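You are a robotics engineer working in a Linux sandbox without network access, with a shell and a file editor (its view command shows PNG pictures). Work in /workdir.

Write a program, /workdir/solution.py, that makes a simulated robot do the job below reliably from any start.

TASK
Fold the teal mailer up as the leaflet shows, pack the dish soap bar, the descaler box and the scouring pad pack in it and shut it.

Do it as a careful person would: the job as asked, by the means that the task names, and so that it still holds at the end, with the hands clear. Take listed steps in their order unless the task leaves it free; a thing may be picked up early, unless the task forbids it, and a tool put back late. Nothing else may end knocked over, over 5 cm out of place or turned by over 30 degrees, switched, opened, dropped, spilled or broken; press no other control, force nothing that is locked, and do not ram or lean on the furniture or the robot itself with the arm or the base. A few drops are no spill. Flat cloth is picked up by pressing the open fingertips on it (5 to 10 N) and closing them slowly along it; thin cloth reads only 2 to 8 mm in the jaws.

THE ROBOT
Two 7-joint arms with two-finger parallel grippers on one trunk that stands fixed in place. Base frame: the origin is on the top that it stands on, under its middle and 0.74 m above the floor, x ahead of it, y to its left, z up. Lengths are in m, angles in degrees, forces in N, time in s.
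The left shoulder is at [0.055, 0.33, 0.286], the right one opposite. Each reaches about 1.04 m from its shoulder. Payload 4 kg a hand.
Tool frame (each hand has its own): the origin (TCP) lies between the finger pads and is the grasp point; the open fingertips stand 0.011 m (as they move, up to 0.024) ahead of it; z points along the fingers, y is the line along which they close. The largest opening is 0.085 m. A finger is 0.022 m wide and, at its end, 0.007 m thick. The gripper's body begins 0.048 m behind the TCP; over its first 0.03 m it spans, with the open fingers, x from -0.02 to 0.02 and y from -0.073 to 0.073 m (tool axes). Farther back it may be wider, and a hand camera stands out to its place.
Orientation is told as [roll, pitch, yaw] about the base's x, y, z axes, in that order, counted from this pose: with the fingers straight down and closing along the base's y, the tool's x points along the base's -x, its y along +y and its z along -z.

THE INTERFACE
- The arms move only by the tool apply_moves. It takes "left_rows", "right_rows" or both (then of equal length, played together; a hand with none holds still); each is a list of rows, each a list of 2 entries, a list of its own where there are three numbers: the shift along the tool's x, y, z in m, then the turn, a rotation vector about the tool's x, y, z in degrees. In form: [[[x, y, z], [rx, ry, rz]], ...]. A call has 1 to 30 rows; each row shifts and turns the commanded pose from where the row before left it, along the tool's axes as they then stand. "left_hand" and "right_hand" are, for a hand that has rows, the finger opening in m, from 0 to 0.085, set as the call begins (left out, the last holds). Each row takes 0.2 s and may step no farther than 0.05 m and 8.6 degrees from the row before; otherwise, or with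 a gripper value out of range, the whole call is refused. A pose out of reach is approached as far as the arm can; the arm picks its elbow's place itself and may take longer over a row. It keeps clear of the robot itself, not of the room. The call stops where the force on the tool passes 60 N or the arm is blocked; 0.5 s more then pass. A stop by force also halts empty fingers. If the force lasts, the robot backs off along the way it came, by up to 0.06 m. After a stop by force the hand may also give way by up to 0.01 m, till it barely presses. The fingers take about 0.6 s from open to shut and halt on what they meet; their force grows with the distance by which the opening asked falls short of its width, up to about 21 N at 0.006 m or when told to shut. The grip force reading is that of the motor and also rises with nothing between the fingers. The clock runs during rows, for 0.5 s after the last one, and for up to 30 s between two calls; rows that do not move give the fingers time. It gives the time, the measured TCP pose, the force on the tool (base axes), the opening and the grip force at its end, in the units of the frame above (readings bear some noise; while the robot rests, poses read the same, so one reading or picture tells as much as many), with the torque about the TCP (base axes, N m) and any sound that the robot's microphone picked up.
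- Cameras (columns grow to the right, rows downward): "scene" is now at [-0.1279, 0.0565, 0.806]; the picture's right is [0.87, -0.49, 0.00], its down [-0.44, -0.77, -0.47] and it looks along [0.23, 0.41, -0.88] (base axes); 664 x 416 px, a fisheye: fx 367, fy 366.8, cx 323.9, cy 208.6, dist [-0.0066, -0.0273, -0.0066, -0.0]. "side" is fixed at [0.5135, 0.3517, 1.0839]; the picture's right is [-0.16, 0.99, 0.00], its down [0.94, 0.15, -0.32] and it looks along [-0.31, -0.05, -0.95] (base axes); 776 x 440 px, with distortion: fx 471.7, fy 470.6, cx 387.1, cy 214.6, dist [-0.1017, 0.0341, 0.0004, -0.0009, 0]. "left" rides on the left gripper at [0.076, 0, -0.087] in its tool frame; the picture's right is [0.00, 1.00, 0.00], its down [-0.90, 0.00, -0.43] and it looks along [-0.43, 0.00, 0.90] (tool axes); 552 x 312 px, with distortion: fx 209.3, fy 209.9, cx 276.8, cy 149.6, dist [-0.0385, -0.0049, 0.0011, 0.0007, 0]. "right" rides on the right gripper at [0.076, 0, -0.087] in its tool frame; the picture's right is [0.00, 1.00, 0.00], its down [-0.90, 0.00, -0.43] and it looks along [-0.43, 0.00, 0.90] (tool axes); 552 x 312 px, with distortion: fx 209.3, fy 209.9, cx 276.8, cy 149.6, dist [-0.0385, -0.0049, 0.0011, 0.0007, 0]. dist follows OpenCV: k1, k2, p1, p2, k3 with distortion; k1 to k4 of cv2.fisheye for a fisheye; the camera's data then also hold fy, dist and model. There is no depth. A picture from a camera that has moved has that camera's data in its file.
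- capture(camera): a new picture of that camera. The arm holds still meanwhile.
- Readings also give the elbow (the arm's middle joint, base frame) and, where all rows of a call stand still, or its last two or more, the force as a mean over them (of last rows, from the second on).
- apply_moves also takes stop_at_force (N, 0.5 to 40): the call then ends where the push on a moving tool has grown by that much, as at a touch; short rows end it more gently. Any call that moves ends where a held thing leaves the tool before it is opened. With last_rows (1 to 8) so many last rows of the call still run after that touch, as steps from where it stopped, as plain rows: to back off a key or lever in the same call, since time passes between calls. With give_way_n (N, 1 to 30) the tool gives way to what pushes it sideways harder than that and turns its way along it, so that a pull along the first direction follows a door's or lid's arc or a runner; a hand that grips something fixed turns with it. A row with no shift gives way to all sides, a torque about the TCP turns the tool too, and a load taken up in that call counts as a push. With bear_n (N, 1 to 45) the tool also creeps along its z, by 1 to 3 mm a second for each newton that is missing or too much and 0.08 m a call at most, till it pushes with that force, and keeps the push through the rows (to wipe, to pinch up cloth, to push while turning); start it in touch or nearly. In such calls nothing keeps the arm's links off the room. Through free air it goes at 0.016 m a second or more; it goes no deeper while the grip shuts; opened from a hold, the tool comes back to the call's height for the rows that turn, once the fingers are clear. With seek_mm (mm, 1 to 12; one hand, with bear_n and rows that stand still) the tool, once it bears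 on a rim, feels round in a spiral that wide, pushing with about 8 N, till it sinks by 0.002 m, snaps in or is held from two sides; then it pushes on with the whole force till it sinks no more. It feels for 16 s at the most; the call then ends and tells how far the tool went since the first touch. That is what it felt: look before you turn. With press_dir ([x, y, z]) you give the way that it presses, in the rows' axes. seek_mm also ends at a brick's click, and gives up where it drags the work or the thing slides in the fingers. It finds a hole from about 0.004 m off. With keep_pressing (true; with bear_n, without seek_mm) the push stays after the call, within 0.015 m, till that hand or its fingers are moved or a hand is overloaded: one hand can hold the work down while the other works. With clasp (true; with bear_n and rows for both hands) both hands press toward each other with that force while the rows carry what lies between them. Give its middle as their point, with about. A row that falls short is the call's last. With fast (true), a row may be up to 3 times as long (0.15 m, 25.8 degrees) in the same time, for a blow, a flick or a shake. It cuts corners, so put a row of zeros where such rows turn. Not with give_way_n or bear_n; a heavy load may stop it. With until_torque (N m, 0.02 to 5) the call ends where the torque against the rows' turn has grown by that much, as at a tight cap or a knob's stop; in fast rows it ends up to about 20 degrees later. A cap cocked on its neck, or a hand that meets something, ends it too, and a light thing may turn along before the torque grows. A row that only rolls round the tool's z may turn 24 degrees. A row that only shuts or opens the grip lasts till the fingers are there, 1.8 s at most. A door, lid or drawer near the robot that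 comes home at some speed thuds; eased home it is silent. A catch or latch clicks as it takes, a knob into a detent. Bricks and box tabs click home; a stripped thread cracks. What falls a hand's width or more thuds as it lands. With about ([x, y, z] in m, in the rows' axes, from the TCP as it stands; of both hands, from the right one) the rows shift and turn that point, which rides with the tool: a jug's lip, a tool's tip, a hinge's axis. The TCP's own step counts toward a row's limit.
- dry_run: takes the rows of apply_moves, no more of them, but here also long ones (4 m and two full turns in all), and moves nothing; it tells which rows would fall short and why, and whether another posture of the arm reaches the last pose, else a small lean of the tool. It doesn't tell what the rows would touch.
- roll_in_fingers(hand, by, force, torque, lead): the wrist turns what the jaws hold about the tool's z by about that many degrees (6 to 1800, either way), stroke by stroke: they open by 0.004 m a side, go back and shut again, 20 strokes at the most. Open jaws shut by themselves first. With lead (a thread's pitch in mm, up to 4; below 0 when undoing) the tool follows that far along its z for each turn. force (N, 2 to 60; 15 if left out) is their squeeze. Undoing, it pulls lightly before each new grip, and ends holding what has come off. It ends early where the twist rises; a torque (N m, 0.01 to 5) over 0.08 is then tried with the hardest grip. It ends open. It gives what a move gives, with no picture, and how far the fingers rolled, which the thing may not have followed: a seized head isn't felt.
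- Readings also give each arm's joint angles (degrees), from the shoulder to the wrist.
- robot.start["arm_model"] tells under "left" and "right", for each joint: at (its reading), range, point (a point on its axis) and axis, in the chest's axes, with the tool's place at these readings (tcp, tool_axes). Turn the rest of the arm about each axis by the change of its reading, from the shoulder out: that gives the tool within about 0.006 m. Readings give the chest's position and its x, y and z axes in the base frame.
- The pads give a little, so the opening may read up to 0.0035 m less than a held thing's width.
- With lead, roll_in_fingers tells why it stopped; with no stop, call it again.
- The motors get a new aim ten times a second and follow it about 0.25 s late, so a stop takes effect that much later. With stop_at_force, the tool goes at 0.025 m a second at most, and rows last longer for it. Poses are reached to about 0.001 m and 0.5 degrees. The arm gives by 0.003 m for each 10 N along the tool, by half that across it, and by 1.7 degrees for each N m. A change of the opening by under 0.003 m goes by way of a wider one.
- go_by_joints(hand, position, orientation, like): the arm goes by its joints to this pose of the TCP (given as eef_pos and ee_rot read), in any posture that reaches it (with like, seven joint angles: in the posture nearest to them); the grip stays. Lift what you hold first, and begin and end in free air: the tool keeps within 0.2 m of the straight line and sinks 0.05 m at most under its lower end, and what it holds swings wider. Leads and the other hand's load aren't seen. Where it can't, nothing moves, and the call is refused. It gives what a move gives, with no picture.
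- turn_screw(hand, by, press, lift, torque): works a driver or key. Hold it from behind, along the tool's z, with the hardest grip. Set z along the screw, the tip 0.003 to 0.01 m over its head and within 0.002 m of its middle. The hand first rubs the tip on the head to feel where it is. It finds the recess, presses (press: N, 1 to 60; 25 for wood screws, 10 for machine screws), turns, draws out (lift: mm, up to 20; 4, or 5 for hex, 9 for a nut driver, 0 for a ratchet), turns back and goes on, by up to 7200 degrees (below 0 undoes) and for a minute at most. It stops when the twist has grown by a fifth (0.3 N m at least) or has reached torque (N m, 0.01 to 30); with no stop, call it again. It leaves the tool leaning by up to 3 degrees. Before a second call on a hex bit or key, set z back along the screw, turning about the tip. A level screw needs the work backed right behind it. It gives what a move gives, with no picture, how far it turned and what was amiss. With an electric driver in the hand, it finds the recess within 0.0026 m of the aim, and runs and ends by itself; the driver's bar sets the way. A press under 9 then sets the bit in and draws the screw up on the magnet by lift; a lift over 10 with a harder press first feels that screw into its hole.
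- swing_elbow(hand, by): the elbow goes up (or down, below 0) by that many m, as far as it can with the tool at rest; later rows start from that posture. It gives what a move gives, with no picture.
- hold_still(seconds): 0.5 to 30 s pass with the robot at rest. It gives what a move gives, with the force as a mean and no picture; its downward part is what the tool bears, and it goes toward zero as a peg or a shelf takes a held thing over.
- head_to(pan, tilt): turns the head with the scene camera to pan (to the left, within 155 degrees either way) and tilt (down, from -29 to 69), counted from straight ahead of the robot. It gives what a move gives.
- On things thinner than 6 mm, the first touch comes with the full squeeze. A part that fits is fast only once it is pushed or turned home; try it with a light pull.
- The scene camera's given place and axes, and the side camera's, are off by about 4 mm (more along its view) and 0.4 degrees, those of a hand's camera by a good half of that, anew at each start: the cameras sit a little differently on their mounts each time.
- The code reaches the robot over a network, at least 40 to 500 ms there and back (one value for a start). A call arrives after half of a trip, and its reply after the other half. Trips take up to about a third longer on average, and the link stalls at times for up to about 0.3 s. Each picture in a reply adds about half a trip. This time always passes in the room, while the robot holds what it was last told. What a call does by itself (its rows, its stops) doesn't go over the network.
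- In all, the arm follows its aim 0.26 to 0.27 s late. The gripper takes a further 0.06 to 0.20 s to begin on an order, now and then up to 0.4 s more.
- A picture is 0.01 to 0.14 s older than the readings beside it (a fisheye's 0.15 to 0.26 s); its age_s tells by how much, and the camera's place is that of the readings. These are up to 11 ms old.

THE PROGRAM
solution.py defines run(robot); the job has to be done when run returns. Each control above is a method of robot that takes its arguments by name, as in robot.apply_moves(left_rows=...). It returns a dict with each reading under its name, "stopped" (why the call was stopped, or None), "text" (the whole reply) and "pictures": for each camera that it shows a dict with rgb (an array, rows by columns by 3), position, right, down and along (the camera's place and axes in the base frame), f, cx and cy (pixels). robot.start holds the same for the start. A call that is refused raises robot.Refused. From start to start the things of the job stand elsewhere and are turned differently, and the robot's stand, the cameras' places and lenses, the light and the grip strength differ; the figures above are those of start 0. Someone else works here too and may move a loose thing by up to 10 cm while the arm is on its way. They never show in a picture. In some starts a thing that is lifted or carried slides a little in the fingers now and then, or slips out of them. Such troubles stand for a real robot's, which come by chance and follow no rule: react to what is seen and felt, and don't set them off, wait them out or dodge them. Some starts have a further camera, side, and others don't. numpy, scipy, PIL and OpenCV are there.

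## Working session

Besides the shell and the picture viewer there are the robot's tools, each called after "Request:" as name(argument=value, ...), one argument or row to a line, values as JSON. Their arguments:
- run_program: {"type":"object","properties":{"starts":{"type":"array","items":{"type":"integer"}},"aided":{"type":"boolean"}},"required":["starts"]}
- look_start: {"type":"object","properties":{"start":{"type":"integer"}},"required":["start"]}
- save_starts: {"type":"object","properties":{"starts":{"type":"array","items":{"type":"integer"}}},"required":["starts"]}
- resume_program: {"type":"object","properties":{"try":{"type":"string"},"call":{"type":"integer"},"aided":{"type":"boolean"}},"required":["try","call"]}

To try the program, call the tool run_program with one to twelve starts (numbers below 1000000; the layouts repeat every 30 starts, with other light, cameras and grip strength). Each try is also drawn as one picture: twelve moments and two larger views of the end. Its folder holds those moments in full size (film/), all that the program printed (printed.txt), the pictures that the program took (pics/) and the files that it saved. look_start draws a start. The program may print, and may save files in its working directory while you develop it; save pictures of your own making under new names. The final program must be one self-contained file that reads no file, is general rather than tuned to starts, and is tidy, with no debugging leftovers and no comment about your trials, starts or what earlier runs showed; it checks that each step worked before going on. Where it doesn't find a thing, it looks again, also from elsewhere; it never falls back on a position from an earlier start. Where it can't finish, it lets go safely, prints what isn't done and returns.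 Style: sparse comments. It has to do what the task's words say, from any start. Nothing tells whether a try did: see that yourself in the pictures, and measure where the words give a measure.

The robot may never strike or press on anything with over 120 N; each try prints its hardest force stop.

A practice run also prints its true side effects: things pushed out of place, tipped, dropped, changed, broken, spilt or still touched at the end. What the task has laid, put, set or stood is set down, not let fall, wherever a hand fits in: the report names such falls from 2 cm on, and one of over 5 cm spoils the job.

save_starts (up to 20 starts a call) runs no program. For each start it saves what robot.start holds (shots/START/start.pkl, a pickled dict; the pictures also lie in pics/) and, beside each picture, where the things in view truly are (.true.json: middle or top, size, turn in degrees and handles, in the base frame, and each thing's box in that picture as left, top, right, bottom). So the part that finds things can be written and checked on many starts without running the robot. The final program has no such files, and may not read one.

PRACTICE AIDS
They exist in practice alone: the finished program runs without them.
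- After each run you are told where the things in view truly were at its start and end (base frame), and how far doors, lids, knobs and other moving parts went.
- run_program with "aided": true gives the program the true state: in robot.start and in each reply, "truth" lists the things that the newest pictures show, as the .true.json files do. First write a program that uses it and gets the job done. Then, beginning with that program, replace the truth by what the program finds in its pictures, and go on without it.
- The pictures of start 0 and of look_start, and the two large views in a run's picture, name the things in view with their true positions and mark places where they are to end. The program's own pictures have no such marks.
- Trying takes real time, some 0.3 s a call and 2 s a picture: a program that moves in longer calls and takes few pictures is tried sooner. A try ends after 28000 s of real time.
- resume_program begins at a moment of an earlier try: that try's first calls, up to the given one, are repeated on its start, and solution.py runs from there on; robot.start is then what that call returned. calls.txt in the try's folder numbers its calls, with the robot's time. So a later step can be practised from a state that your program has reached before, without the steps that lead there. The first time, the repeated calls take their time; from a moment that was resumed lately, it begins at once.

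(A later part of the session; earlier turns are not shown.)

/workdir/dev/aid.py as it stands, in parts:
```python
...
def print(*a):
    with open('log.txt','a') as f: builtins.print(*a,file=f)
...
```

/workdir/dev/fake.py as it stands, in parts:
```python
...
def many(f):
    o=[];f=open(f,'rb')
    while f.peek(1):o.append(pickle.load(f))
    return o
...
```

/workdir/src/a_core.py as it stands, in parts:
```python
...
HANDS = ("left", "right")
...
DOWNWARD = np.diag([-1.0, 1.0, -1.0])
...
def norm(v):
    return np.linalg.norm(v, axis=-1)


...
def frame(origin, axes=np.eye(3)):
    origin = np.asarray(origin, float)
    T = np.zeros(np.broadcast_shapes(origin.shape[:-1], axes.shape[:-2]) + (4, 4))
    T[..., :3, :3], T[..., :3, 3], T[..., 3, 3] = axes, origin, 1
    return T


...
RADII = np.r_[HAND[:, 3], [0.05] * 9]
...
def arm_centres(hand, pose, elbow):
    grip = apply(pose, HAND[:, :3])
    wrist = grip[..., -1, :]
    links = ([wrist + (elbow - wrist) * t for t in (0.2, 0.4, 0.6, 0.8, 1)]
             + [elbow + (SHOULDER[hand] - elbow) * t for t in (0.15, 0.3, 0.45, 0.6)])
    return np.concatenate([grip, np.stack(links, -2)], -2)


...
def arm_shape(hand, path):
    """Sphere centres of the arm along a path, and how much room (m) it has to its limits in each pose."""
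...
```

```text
truly, parts that move: teal mailer right front ear turns from 90 (shut) to 0 (open) degrees: -0 at the start, -29.8 to 157.2 on the way, 89.5 at the end; teal mailer front wall turns from 90 (shut) to 0 (open) degrees: -0 at the start, -0 to 147.9 on the way, 91 at the end; teal mailer right inner wall turns from 90 (shut) to 0 (open) degrees: 0 at the start, 0 to 116.4 on the way, 99.1 at the end; teal mailer right outer wall turns from 90 (shut) to 0 (open) degrees: -0 at the start, -2 to 90.2 on the way, 89.7 at the end; teal mailer left front ear turns from 90 (shut) to 0 (open) degrees: -0 at the start, -29.8 to 156.9 on the way, 89.5 at the end; teal mailer right wall top turns from 90 (shut) to 0 (open) degrees: 0 at the start, 0 to 82.5 on the way, 80.3 at the end; teal mailer left outer wall turns from 90 (shut) to 0 (open) degrees: -0 at the start, -3.2 to 90.2 on the way, 89.7 at the end; teal mailer right back ear turns from 90 (shut) to 0 (open) degrees: 0 at the start, -22.3 to 148.3 on the way, 89.5 at the end

start 56: the program ran to its end; ended at 1440 s after 897 calls; force stops 0; side effects: none; picture: runs/066_start56/film.png
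truly, at the start (base frame, m): teal mailer middle [0.258, -0.312, 0.002], turned 117.0 degrees; dish soap bar middle [0.238, 0.13, 0.009], turned 102.0 degrees; teal mailer inside top [0.255, -0.314, 0.003], turned 117.0 degrees; descaler box middle [0.283, 0.277, 0.008], turned -48.0 degrees; scouring pad pack middle [0.007, 0.231, 0.008], turned -176.0 degrees; teal mailer left front ear middle [0.387, -0.375, 0.002], turned to -0.0 degrees (shut 90.0, open 0.0); teal mailer front wall middle [0.338, -0.273, 0.002], turned to -0.0 degrees (shut 90.0, open 0.0); union nut middle [0.31, 0.12, 0.013], turned 92.0 degrees; teal mailer right front ear middle [0.286, -0.172, 0.002], turned to -0.0 degrees (shut 90.0, open 0.0); teal mailer left outer wall middle [0.317, -0.429, 0.002], turned to -0.0 degrees (shut 90.0, open 0.0); teal mailer left wall top middle [0.334, -0.464, 0.002], turned to 0.0 degrees (shut 90.0, open 0.0); teal mailer left inner wall middle [0.352, -0.499, 0.002], turned to 0.0 degrees (shut 90.0, open 0.0); teal mailer right outer wall middle [0.2, -0.196, 0.002], turned to -0.0 degrees (shut 90.0, open 0.0); teal mailer left back ear middle [0.231, -0.453, 0.002], turned to 0.0 degrees (shut 90.0, open 0.0); teal mailer back wall middle [0.179, -0.352, 0.002], turned to -0.0 degrees (shut 90.0, open 0.0); teal mailer right wall top middle [0.182, -0.161, 0.002], turned to 0.0 degrees (shut 90.0, open 0.0)
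truly, at the end (base frame, m): teal mailer middle [0.312, -0.356, 0.002], turned 14.0 degrees; dish soap bar middle [0.311, -0.356, 0.012], turned 104.0 degrees; teal mailer inside top [0.311, -0.352, 0.003], turned 14.0 degrees; descaler box middle [0.311, -0.356, 0.028], turned -76.0 degrees; scouring pad pack middle [0.311, -0.355, 0.044], turned 104.0 degrees; teal mailer lid middle [0.312, -0.355, 0.073], turned to 91.0 degrees (shut 90.0, open 0.0); teal mailer right wall top middle [0.4, -0.334, 0.075], turned to 78.0 degrees (shut 90.0, open 0.0); teal mailer left wall top middle [0.224, -0.377, 0.075], turned to 81.9 degrees (shut 90.0, open 0.0); teal mailer tuck flap middle [0.324, -0.404, 0.038], turned to 88.6 degrees (shut 90.0, open 0.0); teal mailer front wall middle [0.324, -0.407, 0.038], turned to 89.3 degrees (shut 90.0, open 0.0); teal mailer right lid wing middle [0.391, -0.334, 0.046], turned to 89.2 degrees (shut 90.0, open 0.0); teal mailer left lid wing middle [0.231, -0.373, 0.046], turned to 89.2 degrees (shut 90.0, open 0.0); teal mailer right inner wall middle [0.396, -0.335, 0.04], turned to 101.3 degrees (shut 90.0, open 0.0); teal mailer left inner wall middle [0.228, -0.376, 0.04], turned to 97.4 degrees (shut 90.0, open 0.0); teal mailer right front ear middle [0.406, -0.363, 0.037], turned to 89.5 degrees (shut 90.0, open 0.0); teal mailer left front ear middle [0.231, -0.405, 0.037], turned to 89.5 degrees (shut 90.0, open 0.0)
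truly, parts that move: teal mailer left front ear turns from 90 (shut) to 0 (open) degrees: -0 at the start, -31.5 to 156.8 on the way, 89.5 at the end; teal mailer front wall turns from 90 (shut) to 0 (open) degrees: -0 at the start, -0 to 148.3 on the way, 89.3 at the end; teal mailer right front ear turns from 90 (shut) to 0 (open) degrees: -0 at the start, -31.5 to 158.4 on the way, 89.5 at the end; teal mailer left outer wall turns from 90 (shut) to 0 (open) degrees: -0 at the start, -6.7 to 90.3 on the way, 89.7 at the end; teal mailer left wall top turns from 90 (shut) to 0 (open) degrees: 0 at the start, 0 to 98.1 on the way, 81.9 at the end; teal mailer left inner wall turns from 90 (shut) to 0 (open) degrees: 0 at the start, 0 to 111 on the way, 97.4 at the end; teal mailer right outer wall turns from 90 (shut) to 0 (open) degrees: -0 at the start, -2.9 to 90.3 on the way, 89.7 at the end; teal mailer left back ear turns from 90 (shut) to 0 (open) degrees: 0 at the start, -22.1 to 164.2 on the way, 89.5 at the end

start 59: the program ran to its end; ended at 985 s after 601 calls; force stops 0; side effects: none; picture: runs/066_start59/film.png
truly, at the start (base frame, m): teal mailer middle [0.244, -0.182, 0.002], turned 80.0 degrees; dish soap bar middle [0.152, 0.531, 0.009], turned -152.0 degrees; teal mailer inside top [0.24, -0.182, 0.003], turned 80.0 degrees; descaler box middle [0.275, 0.366, 0.008], turned 33.0 degrees; scouring pad pack middle [0.04, 0.232, 0.008], turned 11.0 degrees; teal mailer right inner wall middle [0.28, 0.023, 0.002], turned to 0.0 degrees (shut 90.0, open 0.0); teal mailer right wall top middle [0.273, -0.015, 0.002], turned to 0.0 degrees (shut 90.0, open 0.0); teal mailer right front ear middle [0.35, -0.086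, 0.002], turned to -0.0 degrees (shut 90.0, open 0.0); teal mailer right outer wall middle [0.266, -0.054, 0.002], turned to -0.0 degrees (shut 90.0, open 0.0); union nut middle [0.31, 0.22, 0.013], turned 92.0 degrees; teal mailer right back ear middle [0.177, -0.056, 0.002], turned to 0.0 degrees (shut 90.0, open 0.0); teal mailer front wall middle [0.332, -0.198, 0.002], turned to -0.0 degrees (shut 90.0, open 0.0); teal mailer right lid wing middle [0.09, -0.045, 0.002], turned to 0.0 degrees (shut 90.0, open 0.0); teal mailer back wall middle [0.156, -0.167, 0.002], turned to -0.0 degrees (shut 90.0, open 0.0); teal mailer left front ear middle [0.311, -0.309, 0.002], turned to -0.0 degrees (shut 90.0, open 0.0); teal mailer lid middle [0.07, -0.152, 0.002], turned to -0.0 degrees (shut 90.0, open 0.0)
truly, at the end (base frame, m): teal mailer middle [0.291, -0.411, 0.002], turned 137.0 degrees; dish soap bar middle [0.152, 0.531, 0.009], turned -152.0 degrees; teal mailer inside top [0.288, -0.414, 0.003], turned 137.0 degrees; descaler box middle [0.3, 0.461, 0.008], turned -59.0 degrees; scouring pad pack middle [0.21, 0.28, 0.008], turned 0.0 degrees; teal mailer front wall middle [0.326, -0.372, 0.038], turned to 90.2 degrees (shut 90.0, open 0.0); teal mailer left wall top middle [0.357, -0.472, 0.075], turned to 80.9 degrees (shut 90.0, open 0.0); teal mailer right wall top middle [0.225, -0.349, 0.075], turned to 78.4 degrees (shut 90.0, open 0.0); teal mailer left front ear middle [0.376, -0.451, 0.037], turned to 89.5 degrees (shut 90.0, open 0.0); teal mailer right front ear middle [0.245, -0.328, 0.037], turned to 89.5 degrees (shut 90.0, open 0.0); teal mailer tuck flap middle [0.192, -0.516, 0.155], turned to 71.9 degrees (shut 90.0, open 0.0); teal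 mailer left inner wall middle [0.354, -0.47, 0.04], turned to 98.5 degrees (shut 90.0, open 0.0); teal mailer right inner wall middle [0.227, -0.352, 0.04], turned to 101.0 degrees (shut 90.0, open 0.0); teal mailer left outer wall middle [0.359, -0.474, 0.038], turned to 89.7 degrees (shut 90.0, open 0.0); teal mailer right outer wall middle [0.222, -0.347, 0.038], turned to 89.7 degrees (shut 90.0, open 0.0); teal mailer lid middle [0.219, -0.488, 0.098], turned to -55.4 degrees (shut 90.0, open 0.0)
truly, parts that move: teal mailer right inner wall turns from 90 (shut) to 0 (open) degrees: 0 at the start, 0 to 110.7 on the way, 101 at the end; teal mailer right wall top turns from 90 (shut) to 0 (open) degrees: 0 at the start, 0 to 80.4 on the way, 78.4 at the end; teal mailer right front ear turns from 90 (shut) to 0 (open) degrees: -0 at the start, -28.6 to 159.3 on the way, 89.5 at the end; teal mailer right outer wall turns from 90 (shut) to 0 (open) degrees: -0 at the start, -2.6 to 90.1 on the way, 89.7 at the end; teal mailer right back ear turns from 90 (shut) to 0 (open) degrees: 0 at the start, -22.4 to 149.9 on the way, 89.5 at the end; teal mailer front wall turns from 90 (shut) to 0 (open) degrees: -0 at the start, -0 to 147.7 on the way, 90.2 at the end; teal mailer right lid wing turns from 90 (shut) to 0 (open) degrees: 0 at the start, 0 to 0.1 on the way, 0.1 at the end; teal mailer back wall turns from 90 (shut) to 0 (open) degrees: -0 at the start, -0 to 146.6 on the way, 83.8 at the end

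start 33: the program ran to its end; ended at 1686 s after 916 calls; force stops 0; side effects: none; picture: runs/066_start33/film.png
truly, at the start (base frame, m): teal mailer middle [0.344, -0.399, 0.002], turned 102.0 degrees; dish soap bar middle [0.196, 0.122, 0.009], turned 137.0 degrees; teal mailer inside top [0.34, -0.399, 0.003], turned 102.0 degrees; descaler box middle [0.27, 0.299, 0.008], turned 84.0 degrees; scouring pad pack middle [0.06, -0.121, 0.008], turned 62.0 degrees; teal mailer left inner wall middle [0.388, -0.603, 0.002], turned to 0.0 degrees (shut 90.0, open 0.0); teal mailer left wall top middle [0.38, -0.565, 0.002], turned to 0.0 degrees (shut 90.0, open 0.0); teal mailer left front ear middle [0.453, -0.491, 0.002], turned to -0.0 degrees (shut 90.0, open 0.0); teal mailer left outer wall middle [0.371, -0.526, 0.002], turned to -0.0 degrees (shut 90.0, open 0.0); teal mailer left back ear middle [0.282, -0.528, 0.002], turned to 0.0 degrees (shut 90.0, open 0.0); teal mailer front wall middle [0.431, -0.38, 0.002], turned to -0.0 degrees (shut 90.0, open 0.0); union nut middle [0.41, 0.07, 0.013], turned 92.0 degrees; teal mailer right inner wall middle [0.301, -0.194, 0.002], turned to 0.0 degrees (shut 90.0, open 0.0); teal mailer back wall middle [0.257, -0.417, 0.002], turned to -0.0 degrees (shut 90.0, open 0.0); teal mailer right front ear middle [0.406, -0.27, 0.002], turned to -0.0 degrees (shut 90.0, open 0.0); teal mailer left lid wing middle [0.195, -0.542, 0.002], turned to 0.0 degrees (shut 90.0, open 0.0)
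truly, at the end (base frame, m): teal mailer middle [0.358, -0.378, 0.002], turned -35.0 degrees; dish soap bar middle [0.357, -0.38, 0.012], turned -125.0 degrees; teal mailer inside top [0.361, -0.374, 0.003], turned -35.0 degrees; descaler box middle [0.358, -0.38, 0.028], turned 56.0 degrees; scouring pad pack middle [0.358, -0.379, 0.044], turned 56.0 degrees; teal mailer right wall top middle [0.432, -0.429, 0.075], turned to 79.0 degrees (shut 90.0, open 0.0); teal mailer lid middle [0.36, -0.376, 0.089], turned to 72.7 degrees (shut 90.0, open 0.0); teal mailer right lid wing middle [0.423, -0.429, 0.063], turned to 89.0 degrees (shut 90.0, open 0.0); teal mailer tuck flap middle [0.331, -0.417, 0.07], turned to 103.5 degrees (shut 90.0, open 0.0); teal mailer right inner wall middle [0.429, -0.427, 0.04], turned to 100.4 degrees (shut 90.0, open 0.0); teal mailer right back ear middle [0.449, -0.406, 0.036], turned to 89.5 degrees (shut 90.0, open 0.0); teal mailer right outer wall middle [0.435, -0.431, 0.038], turned to 89.7 degrees (shut 90.0, open 0.0); teal mailer right front ear middle [0.415, -0.453, 0.037], turned to 89.5 degrees (shut 90.0, open 0.0); teal mailer back wall middle [0.388, -0.335, 0.038], turned to 91.0 degrees (shut 90.0, open 0.0); teal mailer left wall top middle [0.285, -0.326, 0.074], turned to 92.8 degrees (shut 90.0, open 0.0); teal mailer front wall middle [0.328, -0.421, 0.038], turned to 89.9 degrees (shut 90.0, open 0.0)
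truly, parts that move: teal mailer left inner wall turns from 90 (shut) to 0 (open) degrees: 0 at the start, 0 to 100.6 on the way, 86.5 at the end; teal mailer left wall top turns from 90 (shut) to 0 (open) degrees: 0 at the start, 0 to 98 on the way, 92.8 at the end; teal mailer left front ear turns from 90 (shut) to 0 (open) degrees: -0 at the start, -33.2 to 157.3 on the way, 89.5 at the end; teal mailer left outer wall turns from 90 (shut) to 0 (open) degrees: -0 at the start, -4.3 to 90.4 on the way, 89.6 at the end; teal mailer left back ear turns from 90 (shut) to 0 (open) degrees: 0 at the start, -22.5 to 162.7 on the way, 89.4 at the end; teal mailer front wall turns from 90 (shut) to 0 (open) degrees: -0 at the start, -0 to 148.7 on the way, 89.9 at the end; teal mailer right inner wall turns from 90 (shut) to 0 (open) degrees: 0 at the start, 0 to 113.3 on the way, 100.4 at the end; teal mailer back wall turns from 90 (shut) to 0 (open) degrees: -0 at the start, -0 to 146.5 on the way, 91 at the end

start 35: the program ran to its end; ended at 581 s after 374 calls; force stops 0; side effects: none; picture: runs/066_start35/film.png
truly, at the start (base frame, m): teal mailer middle [0.253, -0.268, 0.002], turned 106.0 degrees; dish soap bar middle [0.139, 0.244, 0.009], turned -168.0 degrees; teal mailer inside top [0.249, -0.269, 0.003], turned 106.0 degrees; descaler box middle [0.12, 0.099, 0.008], turned 17.0 degrees; scouring pad pack middle [0.274, 0.078, 0.008], turned -145.0 degrees; union nut middle [0.36, 0.07, 0.013], turned 92.0 degrees; teal mailer left front ear middle [0.369, -0.353, 0.002], turned to -0.0 degrees (shut 90.0, open 0.0); teal mailer left inner wall middle [0.311, -0.469, 0.002], turned to 0.0 degrees (shut 90.0, open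 0.0); teal mailer left wall top middle [0.3, -0.431, 0.002], turned to 0.0 degrees (shut 90.0, open 0.0); teal mailer left outer wall middle [0.289, -0.393, 0.002], turned to -0.0 degrees (shut 90.0, open 0.0); teal mailer front wall middle [0.338, -0.243, 0.002], turned to -0.0 degrees (shut 90.0, open 0.0); teal mailer right front ear middle [0.306, -0.135, 0.002], turned to -0.0 degrees (shut 90.0, open 0.0); teal mailer left back ear middle [0.2, -0.401, 0.002], turned to 0.0 degrees (shut 90.0, open 0.0); teal mailer right inner wall middle [0.195, -0.067, 0.002], turned to 0.0 degrees (shut 90.0, open 0.0); teal mailer right wall top middle [0.206, -0.105, 0.002], turned to 0.0 degrees (shut 90.0, open 0.0); teal mailer right outer wall middle [0.217, -0.143, 0.002], turned to -0.0 degrees (shut 90.0, open 0.0)
truly, at the end (base frame, m): teal mailer middle [0.33, -0.396, 0.002], turned -44.0 degrees; dish soap bar middle [0.139, 0.244, 0.009], turned -168.0 degrees; teal mailer inside top [0.332, -0.393, 0.003], turned -44.0 degrees; descaler box middle [0.12, 0.099, 0.008], turned 17.0 degrees; scouring pad pack middle [0.274, 0.078, 0.008], turned -145.0 degrees; teal mailer tuck flap middle [0.389, -0.334, 0.206], turned to -7.8 degrees (shut 90.0, open 0.0); teal mailer left lid wing middle [0.3, -0.27, 0.123], turned to 0.1 degrees (shut 90.0, open 0.0); teal mailer lid middle [0.378, -0.345, 0.124], turned to 0.9 degrees (shut 90.0, open 0.0); teal mailer left back ear middle [0.29, -0.274, 0.036], turned to -7.0 degrees (shut 90.0, open 0.0); teal mailer back wall middle [0.37, -0.354, 0.038], turned to 81.3 degrees (shut 90.0, open 0.0); teal mailer right lid wing middle [0.457, -0.421, 0.123], turned to 0.1 degrees (shut 90.0, open 0.0); teal mailer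 left outer wall middle [0.236, -0.306, 0.002], turned to -0.0 degrees (shut 90.0, open 0.0); teal mailer left wall top middle [0.207, -0.278, 0.002], turned to 0.6 degrees (shut 90.0, open 0.0); teal mailer left front ear middle [0.205, -0.363, 0.035], turned to -11.7 degrees (shut 90.0, open 0.0); teal mailer left inner wall middle [0.179, -0.251, 0.002], turned to -0.0 degrees (shut 90.0, open 0.0); teal mailer front wall middle [0.289, -0.438, 0.037], turned to 81.5 degrees (shut 90.0, open 0.0)
truly, parts that move: teal mailer left front ear turns from 90 (shut) to 0 (open) degrees: -0 at the start, -30.9 to -0 on the way, -11.7 at the end; teal mailer left inner wall turns from 90 (shut) to 0 (open) degrees: 0 at the start, 0 to 0 on the way, -0 at the end; teal mailer left wall top turns from 90 (shut) to 0 (open) degrees: 0 at the start, 0 to 5.7 on the way, 0.6 at the end; teal mailer left outer wall turns from 90 (shut) to 0 (open) degrees: -0 at the start, -5.3 to 0.2 on the way, -0 at the end; teal mailer front wall turns from 90 (shut) to 0 (open) degrees: -0 at the start, -0 to 148.2 on the way, 81.5 at the end; teal mailer right front ear turns from 90 (shut) to 0 (open) degrees: -0 at the start, -30.9 to -0 on the way, -11.7 at the end; teal mailer left back ear turns from 90 (shut) to 0 (open) degrees: 0 at the start, -22.1 to 0.1 on the way, -7 at the end; teal mailer right inner wall turns from 90 (shut) to 0 (open) degrees: 0 at the start, 0 to 0 on the way, -0 at the end

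start 43: the program ran to its end; ended at 1500 s after 911 calls; force stops 0; side effects: none; picture: runs/066_start43/film.png
truly, at the start (base frame, m): teal mailer middle [0.289, -0.324, 0.002], turned 123.0 degrees; dish soap bar middle [0.022, 0.213, 0.009], turned -39.0 degrees; teal mailer inside top [0.286, -0.326, 0.003], turned 123.0 degrees; descaler box middle [0.243, 0.236, 0.008], turned -63.0 degrees; scouring pad pack middle [0.144, -0.031, 0.008], turned -109.0 degrees; teal mailer left front ear middle [0.424, -0.372, 0.002], turned to -0.0 degrees (shut 90.0, open 0.0); teal mailer left outer wall middle [0.36, -0.433, 0.002], turned to -0.0 degrees (shut 90.0, open 0.0); teal mailer front wall middle [0.363, -0.276, 0.002], turned to -0.0 degrees (shut 90.0, open 0.0); teal mailer left wall top middle [0.381, -0.467, 0.002], turned to 0.0 degrees (shut 90.0, open 0.0); teal mailer left inner wall middle [0.403, -0.5, 0.002], turned to 0.0 degrees (shut 90.0, open 0.0); teal mailer left back ear middle [0.277, -0.467, 0.002], turned to 0.0 degrees (shut 90.0, open 0.0); teal mailer back wall middle [0.214, -0.373, 0.002], turned to -0.0 degrees (shut 90.0, open 0.0); teal mailer right front ear middle [0.301, -0.182, 0.002], turned to -0.0 degrees (shut 90.0, open 0.0); teal mailer right outer wall middle [0.218, -0.215, 0.002], turned to -0.0 degrees (shut 90.0, open 0.0); union nut middle [0.36, 0.07, 0.013], turned 92.0 degrees; teal mailer left lid wing middle [0.201, -0.511, 0.002], turned to 0.0 degrees (shut 90.0, open 0.0)
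truly, at the end (base frame, m): teal mailer middle [0.357, -0.385, 0.002], turned 18.0 degrees; dish soap bar middle [0.357, -0.386, 0.012], turned -71.0 degrees; teal mailer inside top [0.356, -0.382, 0.003], turned 18.0 degrees; descaler box middle [0.358, -0.385, 0.028], turned 108.0 degrees; scouring pad pack middle [0.358, -0.386, 0.044], turned 108.0 degrees; teal mailer left wall top middle [0.271, -0.413, 0.075], turned to 80.7 degrees (shut 90.0, open 0.0); teal mailer lid middle [0.357, -0.385, 0.073], turned to 90.3 degrees (shut 90.0, open 0.0); teal mailer left lid wing middle [0.278, -0.409, 0.046], turned to 89.4 degrees (shut 90.0, open 0.0); teal mailer left inner wall middle [0.275, -0.412, 0.04], turned to 98.7 degrees (shut 90.0, open 0.0); teal mailer left front ear middle [0.281, -0.441, 0.037], turned to 89.5 degrees (shut 90.0, open 0.0); teal mailer left outer wall middle [0.268, -0.414, 0.038], turned to 89.7 degrees (shut 90.0, open 0.0); teal mailer tuck flap middle [0.373, -0.433, 0.039], turned to 89.4 degrees (shut 90.0, open 0.0); teal mailer front wall middle [0.374, -0.436, 0.038], turned to 89.2 degrees (shut 90.0, open 0.0); teal mailer right wall top middle [0.443, -0.357, 0.075], turned to 79.7 degrees (shut 90.0, open 0.0); teal mailer left back ear middle [0.263, -0.386, 0.036], turned to 89.5 degrees (shut 90.0, open 0.0); teal mailer back wall middle [0.341, -0.336, 0.038], turned to 91.0 degrees (shut 90.0, open 0.0)
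truly, parts that move: teal mailer left front ear turns from 90 (shut) to 0 (open) degrees: -0 at the start, -31.2 to 157 on the way, 89.5 at the end; teal mailer left outer wall turns from 90 (shut) to 0 (open) degrees: -0 at the start, -7.2 to 90 on the way, 89.7 at the end; teal mailer front wall turns from 90 (shut) to 0 (open) degrees: -0 at the start, -0 to 148.3 on the way, 89.2 at the end; teal mailer left wall top turns from 90 (shut) to 0 (open) degrees: 0 at the start, 0 to 98.1 on the way, 80.7 at the end; teal mailer left inner wall turns from 90 (shut) to 0 (open) degrees: 0 at the start, 0 to 109.5 on the way, 98.7 at the end; teal mailer left back ear turns from 90 (shut) to 0 (open) degrees: 0 at the start, -22.2 to 165.3 on the way, 89.5 at the end; teal mailer back wall turns from 90 (shut) to 0 (open) degrees: -0 at the start, -0 to 146.4 on the way, 91 at the end; teal mailer right front ear turns from 90 (shut) to 0 (open) degrees: -0 at the start, -31.2 to 157.5 on the way, 89.5 at the end

start 60: the program ran to its end; ended at 1442 s after 759 calls; force stops 0; side effects: none; picture: runs/066_start60/film.png
truly, at the start (base frame, m): teal mailer middle [0.239, 0.064, 0.002], turned 125.0 degrees; dish soap bar middle [0.245, 0.519, 0.009], turned 129.0 degrees; teal mailer inside top [0.236, 0.062, 0.003], turned 125.0 degrees; descaler box middle [0.227, 0.669, 0.008], turned -24.0 degrees; scouring pad pack middle [0.09, 0.58, 0.008], turned -140.0 degrees; teal mailer left front ear middle [0.375, 0.02, 0.002], turned to -0.0 degrees (shut 90.0, open 0.0); teal mailer front wall middle [0.312, 0.114, 0.002], turned to -0.0 degrees (shut 90.0, open 0.0); teal mailer left outer wall middle [0.313, -0.043, 0.002], turned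 to -0.0 degrees (shut 90.0, open 0.0); teal mailer left wall top middle [0.335, -0.076, 0.002], turned to 0.0 degrees (shut 90.0, open 0.0); teal mailer left inner wall middle [0.358, -0.108, 0.002], turned to 0.0 degrees (shut 90.0, open 0.0); teal mailer left back ear middle [0.231, -0.079, 0.002], turned to 0.0 degrees (shut 90.0, open 0.0); teal mailer back wall middle [0.166, 0.013, 0.002], turned to -0.0 degrees (shut 90.0, open 0.0); teal mailer right front ear middle [0.247, 0.207, 0.002], turned to -0.0 degrees (shut 90.0, open 0.0); teal mailer right outer wall middle [0.165, 0.171, 0.002], turned to -0.0 degrees (shut 90.0, open 0.0); teal mailer left lid wing middle [0.156, -0.126, 0.002], turned to 0.0 degrees (shut 90.0, open 0.0); teal mailer right back ear middle [0.103, 0.107, 0.002], turned to 0.0 degrees (shut 90.0, open 0.0)
truly, at the end (base frame, m): teal mailer middle [0.28, -0.03, 0.002], turned -109.0 degrees; dish soap bar middle [0.281, -0.031, 0.012], turned 161.0 degrees; descaler box middle [0.282, -0.03, 0.028], turned 161.0 degrees; scouring pad pack middle [0.281, -0.031, 0.044], turned -19.0 degrees; teal mailer right wall top middle [0.251, -0.115, 0.075], turned to 78.6 degrees (shut 90.0, open 0.0); teal mailer lid middle [0.28, -0.03, 0.073], turned to 90.6 degrees (shut 90.0, open 0.0); teal mailer back wall middle [0.329, -0.046, 0.038], turned to 91.0 degrees (shut 90.0, open 0.0); teal mailer right lid wing middle [0.256, -0.108, 0.046], turned to 90.5 degrees (shut 90.0, open 0.0); teal mailer right back ear middle [0.278, -0.124, 0.036], turned to 89.5 degrees (shut 90.0, open 0.0); teal mailer right inner wall middle [0.252, -0.112, 0.04], turned to 100.8 degrees (shut 90.0, open 0.0); teal mailer right outer wall middle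 [0.25, -0.118, 0.038], turned to 89.7 degrees (shut 90.0, open 0.0); teal mailer left wall top middle [0.309, 0.056, 0.074], turned to 94.2 degrees (shut 90.0, open 0.0); teal mailer right front ear middle [0.223, -0.105, 0.037], turned to 89.5 degrees (shut 90.0, open 0.0); teal mailer left front ear middle [0.281, 0.065, 0.037], turned to 89.5 degrees (shut 90.0, open 0.0); teal mailer left lid wing middle [0.308, 0.047, 0.046], turned to 90.9 degrees (shut 90.0, open 0.0); teal mailer tuck flap middle [0.233, -0.014, 0.039], turned to 89.1 degrees (shut 90.0, open 0.0)
truly, parts that move: teal mailer left front ear turns from 90 (shut) to 0 (open) degrees: -0 at the start, -31.4 to 159.7 on the way, 89.5 at the end; teal mailer front wall turns from 90 (shut) to 0 (open) degrees: -0 at the start, -0 to 148.3 on the way, 88.9 at the end; teal mailer left outer wall turns from 90 (shut) to 0 (open) degrees: -0 at the start, -6.1 to 89.9 on the way, 89.6 at the end; teal mailer left wall top turns from 90 (shut) to 0 (open) degrees: 0 at the start, 0 to 98 on the way, 94.2 at the end; teal mailer left inner wall turns from 90 (shut) to 0 (open) degrees: 0 at the start, 0 to 100.3 on the way, 85.1 at the end; teal mailer left back ear turns from 90 (shut) to 0 (open) degrees: 0 at the start, -23 to 164.9 on the way, 89.4 at the end; teal mailer back wall turns from 90 (shut) to 0 (open) degrees: -0 at the start, -0 to 146.7 on the way, 91 at the end; teal mailer right front ear turns from 90 (shut) to 0 (open) degrees: -0 at the start, -31.4 to 159.4 on the way, 89.5 at the end
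```

```bash
cd /workdir; cat /tmp/f1.txt /tmp/f2.txt | grep '^\(1[1-357]\|2[2-9]\) ' | sed -E 's/.*\|crtu/ /' | cut -c1-330; for s in 31 38 46 49 51 52 56 59 33 35 43 60; do echo "-- $s"; grep -v '^  see\|^set_up\|^carry\|^drag\|^==\| #[0-9]* t\|^held\|^[0-9]*$' runs/066_start$s/log.txt | cut -c1-150 | uniq -c | head -12; done
```

```text
  R77 |padi <rake right dish soap bar [ 0.05 -0.01  0.  ]> <aside dish soap bar [  0.09   0.22 174.  ]> <aside dish soap bar [  0.12   0.04 150.  ]> L28 |pade R82 L38 <rake right descaler box [0.06 0.   0.  ]> <aside descaler box [  0.34   0.33 180.  ]> R82 <rake left descaler box [ 0.   -0.05  0.  ]> <aside descaler box [  0.34
  L107 |padi c L31 R29 |pade R35 |pasc L24 |fowi R12 |fowi c L48 |shli R13 <DONE 0.0>
  L107 |padi <aside dish soap bar [  0.12   0.19 300.  ]> R30 |pade R34 |pasc c L29 |fowi R30 |fowi L14 |shli c R35 <DONE 0.0>
  c R80 |padi R40 |pade L12 |pasc c L31 |fowi c R64 |fowi L66 |shli c R30 <DONE 0.0>
  c R60 |padi L82 |pade R38 |pasc L93 |fowi R20 |fowi c L37 |shli c L38 <DONE 0.0>
  L103 |padi <rake right dish soap bar [0.07 0.07 0.  ]> <aside dish soap bar [ 0.23  0.34 45.  ]> R23 <rake left dish soap bar [ 0.03 -0.03  0.  ]> <aside dish soap bar [ 0.27  0.3  45.  ]> R27 <packing the dish soap bar: no free way for the right arm> c R25 |pade L61 |pasc R29 |fowi R30 |fowi c L72 |shli c L25 <DONE 0.0>
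  c R81 |padi R57 c L32 <rake right dish soap bar [ 0.06 -0.06  0.  ]> <aside dish soap bar [  0.29   0.33 136.  ]> R44 |pade R47 |pasc L25 |fowi c L34 |fowi c R37 |shli c R25 <DONE 0.0>
  c R90 |padi <rake left dish soap bar [0.13 0.04 0.  ]> <aside dish soap bar [  0.14   0.52 107.  ]> L82 |pade L72 <rake left descaler box [-0.05 -0.02  0.  ]> <aside descaler box [  0.15   0.6  -66.  ]> <rake left descaler box [0.05 0.02 0.  ]> <aside descaler box [  0.2    0.62 -66.  ]> <rake left descaler box [-0.05 -0.02  0
  c R32 |padi L79 <rake left dish soap bar [-0.1  -0.01  0.  ]> <aside dish soap bar [-0.01  0.58  5.  ]> <rake left dish soap bar [0.09 0.01 0.  ]> <aside dish soap bar [0.09 0.58 5.  ]> <rake left dish soap bar [-0.1  -0.01  0.  ]> <aside dish soap bar [-0.01  0.57  5.  ]> c L25 <rake left dish soap bar [0.09 0.01 0.  ]> <asid
  c R81 |padi c L36 |pade R28 |pasc <rake right scouring pad pack [0.17 0.01 0.  ]> <aside scouring pad pack [   0.18    0.24 -176.  ]> R32 |fowi c L39 |fowi c R37 |shli c R27 <DONE 0.0>
  L103 |padi L44 |pade R25 |pasc L36 |fowi R34 |fowi c L25 |shli c L36 <DONE 0.0>
  R42 |padi R29 |pade c L33 |pasc c R27 <packing the scouring pad pack: no free way for the right arm> |fowi c R40 |fowi L103 |shli c R35 <DONE 0.0>
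  L78 |padi <aside descaler box [  0.3    0.46 330.  ]> <rake right scouring pad pack [0.17 0.03 0.  ]> <aside scouring pad pack [ 0.21  0.26 11.  ]> <aside scouring pad pack [  0.18   0.22 330.  ]> <packing the dish soap bar: there is no room for it> <packing the dish soap bar: there is no room for it> <packing the dish soap ba
-- 31
      1    >> left hand out of reach, approached as far as the arm can: row 10 (row 10: the arm would meet the other arm; short by 0.008 m and 0.0 degrees)
      1 folding the ears in: the left arm fell short of its aim
      1    >> left hand out of reach, approached as far as the arm can: row 10 (row 10: the arm would meet the other arm; short by 0.006 m and 0.0 degrees)
      1 folding the ears in: the left arm fell short of its aim
      1    >> left hand out of reach, approached as far as the arm can: row 10 (row 10: the arm would meet the other arm; short by 0.007 m and 0.0 degrees)
      1 folding the ears in: the left arm fell short of its aim
      1    >> left hand out of reach, approached as far as the arm can: row 10 (row 10: the arm would meet the other arm; short by 0.007 m and 0.0 degrees)
      1 folding the ears in: the left arm fell short of its aim
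      1    >> left hand out of reach, approached as far as the arm can: row 10 (row 10: the arm would meet the other arm; short by 0.006 m and 0.0 degrees)
      1 folding the ears in: the left arm fell short of its aim
      1    >> left hand out of reach, approached as far as the arm can: row 10 (row 10: the arm would meet the other arm; short by 0.007 m and 0.0 degrees)
      1 folding the ears in: the left arm fell short of its aim
-- 38
      1 aside descaler box [0.45 0.25 0.  ]
      2 locking a side: the fingers did not get hold of the card
      2    >> heard: click, click
      1 shutting the lid: the fingers did not get hold of the card
      1 shutting the lid: the mailer is not where it was
      1 shutting the lid: there is no room for it
      4    >> the right upper arm leant on something, up to 8 N
      1 shutting the lid: the mailer is not where it was
      1 shutting the lid: the fingers did not get hold of the card
      1 shutting the lid: there is no room for it
      1 Trouble('it failed again and again') [('run', 1405), ('work', 1276), ('do', 1376), ('do', 1249)]
-- 46
      1 aside dish soap bar [ 0.39  0.16 60.  ]
      2    >> heard: click, click
      1 rake left descaler box [0. 0. 0.]
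      1 aside descaler box [   0.47    0.27 -131.  ]
      1    >> stopped in row 3 (right hand): the held thing left the tool; the commanded pose is now the measured one
      1 DONE 1439.4
-- 49
      2    >> heard: click, click
      7 packing the dish soap bar: no way to take the scouring pad pack
      1 Trouble('it failed again and again') [('run', 1405), ('work', 1272), ('do', 1376), ('do', 1249)]
-- 51
      1    >> left hand out of reach, approached as far as the arm can: row 11 (row 11: the arm would meet the other arm; short by 0.008 m and 0.0 degrees)
      1 folding the ears in: the left arm fell short of its aim
      1    >> left hand out of reach, approached as far as the arm can: row 11 (row 11: the arm would meet the other arm; short by 0.009 m and 0.0 degrees)
      1 folding the ears in: the left arm fell short of its aim
      1    >> left hand out of reach, approached as far as the arm can: row 11 (row 11: the arm would meet the other arm; short by 0.009 m and 0.0 degrees)
      1 folding the ears in: the left arm fell short of its aim
      1    >> left hand out of reach, approached as far as the arm can: row 11 (row 11: the arm would meet the other arm; short by 0.008 m and 0.0 degrees)
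      1 folding the ears in: the left arm fell short of its aim
      1    >> left hand out of reach, approached as far as the arm can: row 11 (row 11: the arm would meet the other arm; short by 0.008 m and 0.0 degrees)
      1 folding the ears in: the left arm fell short of its aim
      1    >> left hand out of reach, approached as far as the arm can: row 11 (row 11: the arm would meet the other arm; short by 0.008 m and 0.0 degrees)
      1 folding the ears in: the left arm fell short of its aim
-- 52
      2    >> heard: click, click
      1 rake right dish soap bar [0. 0. 0.]
      1 aside dish soap bar [ 0.16  0.27 45.  ]
      1 rake left dish soap bar [0. 0. 0.]
      1 aside dish soap bar [ 0.24  0.34 51.  ]
      1    >> stopped in row 1 (left hand): the held thing left the tool; the commanded pose is now the measured one
      1 shutting the lid: stopped in row 1 (left hand): the held thing left the tool; the commanded pose is now the measured one
      1    >> stopped in row 3 (left hand): the held thing left the tool; the commanded pose is now the measured one
      1 shutting the lid: stopped in row 3 (left hand): the held thing left the tool; the commanded pose is now the measured one
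      1    >> stopped (left hand): the held thing left the tool; the commanded pose is now the measured one
      1 shutting the lid: stopped (left hand): the held thing left the tool; the commanded pose is now the measured one
      1    >> stopped in row 1 (left hand): the held thing left the tool; the commanded pose is now the measured one
-- 56
      2    >> heard: click, click
      1    >> stopped in row 3 (right hand): the held thing left the tool; the commanded pose is now the measured one
      1 packing the descaler box: stopped in row 3 (right hand): the held thing left the tool; the commanded pose is now the measured one
      1 rake right scouring pad pack [0. 0. 0.]
      1 aside scouring pad pack [   0.01    0.23 -176.  ]
      1    >> stopped in row 2 (right hand): the held thing left the tool; the commanded pose is now the measured one
      4    >> stopped in row 1 (left hand): the held thing left the tool; the commanded pose is now the measured one
      1 DONE 1439.4
-- 59
      2    >> heard: click, click
      1 aside descaler box [  0.3    0.46 300.  ]
      1 rake right scouring pad pack [0. 0. 0.]
      1 aside scouring pad pack [ 0.04  0.23 11.  ]
      1 aside scouring pad pack [0.21 0.28 0.  ]
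      4 packing the dish soap bar: there is no room for it
      1 Trouble('it failed again and again') [('run', 1405), ('work', 1272), ('do', 1376), ('do', 1249)]
-- 33
      2    >> heard: click, click
      5    >> stopped in row 6 (left hand): the held thing left the tool; the commanded pose is now the measured one
      1    >> stopped in row 5 (left hand): the held thing left the tool; the commanded pose is now the measured one
      1    >> stopped in row 4 (left hand): the held thing left the tool; the commanded pose is now the measured one
      4    >> stopped in row 6 (left hand): the held thing left the tool; the commanded pose is now the measured one
      1    >> stopped in row 5 (left hand): the held thing left the tool; the commanded pose is now the measured one
      1    >> stopped in row 2 (right hand): the held thing left the tool; the commanded pose is now the measured one
      1 shutting the lid: stopped in row 2 (right hand): the held thing left the tool; the commanded pose is now the measured one
      1    >> stopped in row 2 (right hand): the held thing left the tool; the commanded pose is now the measured one
      1 shutting the lid: stopped in row 2 (right hand): the held thing left the tool; the commanded pose is now the measured one
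      1    >> stopped in row 2 (right hand): the held thing left the tool; the commanded pose is now the measured one
      1 shutting the lid: stopped in row 2 (right hand): the held thing left the tool; the commanded pose is now the measured one
-- 35
      1    >> left hand out of reach, approached as far as the arm can: row 11 (row 11: the arm would meet the other arm; short by 0.003 m and 0.0 degrees)
      1 folding the ears in: the left arm fell short of its aim
      1    >> left hand out of reach, approached as far as the arm can: row 12 (row 12: the arm would meet the other arm; short by 0.012 m and 0.0 degrees)
      1 folding the ears in: the left arm fell short of its aim
      1    >> left hand out of reach, approached as far as the arm can: row 11 (row 11: the arm would meet the other arm; short by 0.003 m and 0.0 degrees)
      1 folding the ears in: the left arm fell short of its aim
      1    >> left hand out of reach, approached as far as the arm can: row 12 (row 12: the arm would meet the other arm; short by 0.011 m and 0.0 degrees)
      1 folding the ears in: the left arm fell short of its aim
      1    >> left hand out of reach, approached as far as the arm can: row 12 (row 12: the arm would meet the other arm; short by 0.012 m and 0.0 degrees)
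      1 folding the ears in: the left arm fell short of its aim
      1    >> left hand out of reach, approached as far as the arm can: row 11 (row 11: the arm would meet the other arm; short by 0.003 m and 0.0 degrees)
      1 folding the ears in: the left arm fell short of its aim
-- 43
      2    >> heard: click, click
      1 aside dish soap bar [  0.24   0.1  300.  ]
      1    >> stopped in row 12 (left hand): the held thing left the tool; the commanded pose is now the measured one
      1 packing the scouring pad pack: stopped in row 12 (left hand): the held thing left the tool; the commanded pose is now the measured one
      1    >> stopped in row 2 (right hand): the held thing left the tool; the commanded pose is now the measured one
      1 shutting the lid: stopped in row 2 (right hand): the held thing left the tool; the commanded pose is now the measured one
      2    >> stopped in row 1 (right hand): the held thing left the tool; the commanded pose is now the measured one
      1 shutting the lid: stopped in row 1 (right hand): the held thing left the tool; the commanded pose is now the measured one
      2    >> stopped in row 1 (right hand): the held thing left the tool; the commanded pose is now the measured one
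      1 shutting the lid: stopped in row 1 (right hand): the held thing left the tool; the commanded pose is now the measured one
      1    >> stopped in row 1 (right hand): the held thing left the tool; the commanded pose is now the measured one
      1 shutting the lid: stopped in row 1 (right hand): the held thing left the tool; the commanded pose is now the measured one
-- 60
      1    >> heard: click, click
      2    >> stopped in row 5 (right hand): the held thing left the tool; the commanded pose is now the measured one
      3    >> stopped in row 6 (right hand): the held thing left the tool; the commanded pose is now the measured one
      1    >> stopped in row 1 (right hand): the held thing left the tool; the commanded pose is now the measured one
      1 shutting the lid: stopped in row 1 (right hand): the held thing left the tool; the commanded pose is now the measured one
      1 DONE 1440.5
```

```bash
cd /workdir; dev/lg 56 1,200 | sed -n '/packing the desc/,/packing the scour/p'; dev/lg 43 1,200 | sed -n '/== packing the scour/,/== folding a wing/p'; echo; dev/lg 38 1,300 | sed -n '/== locking/,/== folding the e/p' | head -24; dev/lg 38 1,300 | sed -n '/== folding a w/,$p' | head -24; cat dev/gap.py
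```

```text
== packing the descaler box
set_up r 311 -342 130 [2] 0.038 None
 >> stopped in row 3 (right hand): the held thing left the tool; the commanded pose is now the measured one
packing the descaler box: stopped in row 3 (right hand): the held thing left the tool; the commanded pose is now the measured one
held [-0. 1. 7.]
== packing the scouring pad pack
== packing the scouring pad pack
set_up l 307 -364 144 [10] 0.032 None
 >> stopped in row 12 (left hand): the held thing left the tool; the commanded pose is now the measured one
packing the scouring pad pack: stopped in row 12 (left hand): the held thing left the tool; the commanded pose is now the measured one
held [-1. -0. 9.]
== folding a wing in

== locking a side
carry left 5 [ 0.198 -0.122 172. ]
 see #335 t556 M223,-97,148 fr=84
locking a side: the fingers did not get hold of the card
 see #349 t578 M233,-126,146 fr=82 be-=90
carry left 5 [ 0.185 -0.126 169.226]
locking a side: the fingers did not get hold of the card
 see #370 t608 M234,-155,145 fr=84 ba=76
carry left 10 [ 0.234 -0.132 190. ]
set_up r 234 -132 190 [0, 0] 0.028 (([ 45., -52., 62.]), ([-0., -0.]), 0)
 see #392 t648 M234,-132,-170 fr=90 ba=73
 see #404 t668 M235,-132,-170 ba=82
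g17.6 z9.0 #409 t681 l-0.7,-0.2,0.0 R1.0,-1.1,5.1 M235,-132,-170 fe-=90 s-=90 t-=70 i-=107
g9.3 z9.1 #411 t683 l-0.5,0.1,-0.2 R2.2,-1.0,5.6 M235,-132,-170 i-=111
g9.3 z7.8 #412 t686 l-1.3,0.1,0.1 R4.4,-1.3,17.1 M235,-132,-170 t-=76 i-=104
 >> heard: click, click
g9.6 z6.9 #413 t689 l-2.1,0.5,0.0 R6.6,-1.5,30.9 M235,-132,-170 t-=82 i-=98
== folding the ears in
== locking a side
set_up r 284 -55 -38 [1, 0] 0.012 (([-56., -52., 59.]), ([-0.47, -0. ]), 180)
 see #542 t892 M284,-55,-38 ba=89 s+=50 t+=47
g19.0 z14.7 #547 t905 l5.1,0.2,-2.7 R-5.7,0.4,6.5 M285,-57,-38 fe+=89 be+=89 s+=89 t+=77 i+=94
g9.4 z14.2 #549 t908 l1.6,0.0,-0.5 R-1.3,-1.0,5.6 M284,-56,-38 t+=74 i+=106
g9.4 z14.1 #550 t911 l1.7,0.2,-0.7 R-0.9,-4.7,17.0 M284,-56,-38 
== folding a wing in
 see #741 t1216 M284,-62,-26 tu=75
 see #751 t1232 M283,-62,-26 w+=86
== folding a wing in
carry left 17 [ 0.183 -0.137 250. ]
set_up l 183 -137 -110 [0] 0.093 (([ 35., 135., 170.]), ([-0. , -0.22]), 0)
 see #798 t1310 M177,-133,-110 li=-56 t-=80
 see #809 t1328 M177,-133,-110 w-=86
== shutting the lid
carry left 4 [ 0.202 -0.083 -110. ]
set_up r 202 -83 -110 [1] 0.032 None
led #855 t1409 l-0.0,-0.0,0.0 R1.3,-1.9,8.1 M179,-71,-114 li=41 tu=130 w+=88 w-=88
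turned #857 t1412 l0.3,-0.1,-0.9 R0.4,4.9,13.1 M164,-66,-112 ba=91 li=-7 tu=132 w+=86
pressed 0.1072 #860 t1417 l0.1,0.1,-0.1 R2.7,0.2,14.8 M165,-68,-111 li=-2
 see #869 t1427 M248,-136,-109 tilt23 li=-28 tu=172 w-=86
carry left 3 [ 0.248 -0.112 239.387]
 see #878 t1440 M252,-141,-109 tilt23 
shutting the lid: the fingers did not get hold of the card
 see #893 t1462 M205,-359,174 tilt51 ba=82 li=-33 t+=80 i-=100
carry left 18 [ 0.228 -0.083 219. ]
 see #903 t1474 M305,-445,158 tilt50 li=-31
shutting the lid: the mailer is not where it was
 see #913 t1484 M194,-445,147 tilt50 
shutting the lid: there is no room for it
# dev/gap.py START t0 t1: nearest gap of each arm to each panel at the readings
import sys;sys.path.insert(0,'/workdir/dev');a=sys.argv[1:];sys.argv=['x']
from fake import *
d=sorted(glob.glob('/workdir/runs/*_start'+a[0]))[-1];R=many(d+'/readings.pkl');L=many(d+'/looks.pkl')
l=[l for l in L if l['reading']['time_s']>=float(a[2])-1][0];l0=[l for l in L if l['reading']['time_s']<=float(a[1])+1][-1]
def M(l):S=Spy.__new__(Spy);S.T=l['truth'];return Spy.mailer(S)
m=M(l0).moved(M(l).place)
for r in R:
    if float(a[1])<=r['time_s']<=float(a[2]):
        o=[]
        for h in HANDS:
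            c=arm_at(h,SENSE[h]*r[h+'_joint angles']);g={short(n):clearance_to_points(c,m.cloud([n])) for n in PANELS};k=min(g,key=g.get)
            o+=[h[0],*np.round(m.local(c[0])).astype(int),k,round(float(g[k])*1e3)]
        print(r['time_s'],*o)
```

```bash
cd /workdir; dev/lg 31 1,200 | sed -n '/== folding the e/,$p' | grep -v 'fell short' | cut -c1-130| head -24; grep -n -m3 -B1 -A1 'xxxx' runs/066_start31/calls.txt; python3 - <<'E'
import sys;sys.path.insert(0,'dev')
from fake import *
for st in (31,51,35):
  R=many(f'runs/066_start{st}/readings.pkl')
  for r in [r for r in R if 'other arm' in r['text']][:2]:
    S={}
    for h in HANDS:
        P=frame(r[h+'_eef_pos'],Rotation.from_euler('xyz',r[h+'_ee_rot'],degrees=True).as_matrix()@DOWNWARD);S[h]=arm_centres(h,P,np.array(r[h+'_elbow']));S[h+'m']=arm_shape(h,P[None])[0][0]
    for a,b in(('left','right'),('leftm','rightm')):
        G=norm(S[a][:,None]-S[b])-RADII[:,None]-RADII;i=np.unravel_index(G.argmin(),G.shape);print(st,r['time_s'],a,i,G.min().round(3),end=' | ')
    print(np.round(r['left_joint angles']),np.round(r['right_joint angles']))
E
```

```text
== folding the ears in
carry left 6 [ 0.318 -0.384 266. ]
 see #178 t351 M317,-405,-47 t-=0
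 >> left hand out of reach, approached as far as the arm can: row 10 (row 10: the arm would meet the other arm; short by 0.008 m a
carry left 6 [ 0.317 -0.381 266.548]
 >> left hand out of reach, approached as far as the arm can: row 10 (row 10: the arm would meet the other arm; short by 0.006 m a
carry left 6 [ 0.317 -0.382 268. ]
 >> left hand out of reach, approached as far as the arm can: row 10 (row 10: the arm would meet the other arm; short by 0.007 m a
carry left 6 [ 0.317 -0.383 269.364]
 >> left hand out of reach, approached as far as the arm can: row 10 (row 10: the arm would meet the other arm; short by 0.007 m a
carry left 6 [ 0.317 -0.405 260.059]
 >> left hand out of reach, approached as far as the arm can: row 10 (row 10: the arm would meet the other arm; short by 0.006 m a
carry left 6 [ 0.317 -0.405 261.571]
 >> left hand out of reach, approached as far as the arm can: row 10 (row 10: the arm would meet the other arm; short by 0.007 m a
carry left 6 [ 0.317 -0.405 263. ]
 >> left hand out of reach, approached as far as the arm can: row 10 (row 10: the arm would meet the other arm; short by 0.007 m a
Trouble('it failed again and again') [('run', 1405), ('work', 1264), ('do', 1376), ('do', 1249)]
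31 356.0 left (13, 22) 0.043 | 31 356.0 leftm (13, 22) 0.041 | [ 83.  49.  -3.  74.  32.  39. -60.] [ -6. -17.   0. 102.   0.  95.  -0.]
31 399.6 left (13, 22) 0.043 | 31 399.6 leftm (13, 22) 0.041 | [ 82.  50.  -4.  73.  32.  39. -59.] [ -6. -17.   0. 102.   0.  95.  -0.]
51 439.4 left (13, 22) 0.046 | 51 439.4 leftm (13, 22) 0.045 | [ 82.  50.  -5.  72.  31.  38. -54.] [ -6. -17.  -0. 102.   0.  95.   0.]
51 485.5 left (13, 22) 0.045 | 51 485.5 leftm (13, 22) 0.044 | [ 82.  50.  -4.  73.  31.  37. -54.] [ -6. -17.   0. 102.   0.  94.   0.]
35 343.8 left (13, 22) 0.039 | 35 343.8 leftm (13, 22) 0.038 | [ 82.  52.  -5.  68.  33.  43. -61.] [ -7. -17.  -0. 102.  -0.  95.   1.]
35 380.4 left (13, 22) 0.04 | 35 380.4 leftm (13, 22) 0.039 | [ 82.  52.  -4.  68.  32.  42. -61.] [ -6. -17.   0. 102.   0.  94.   0.]
```

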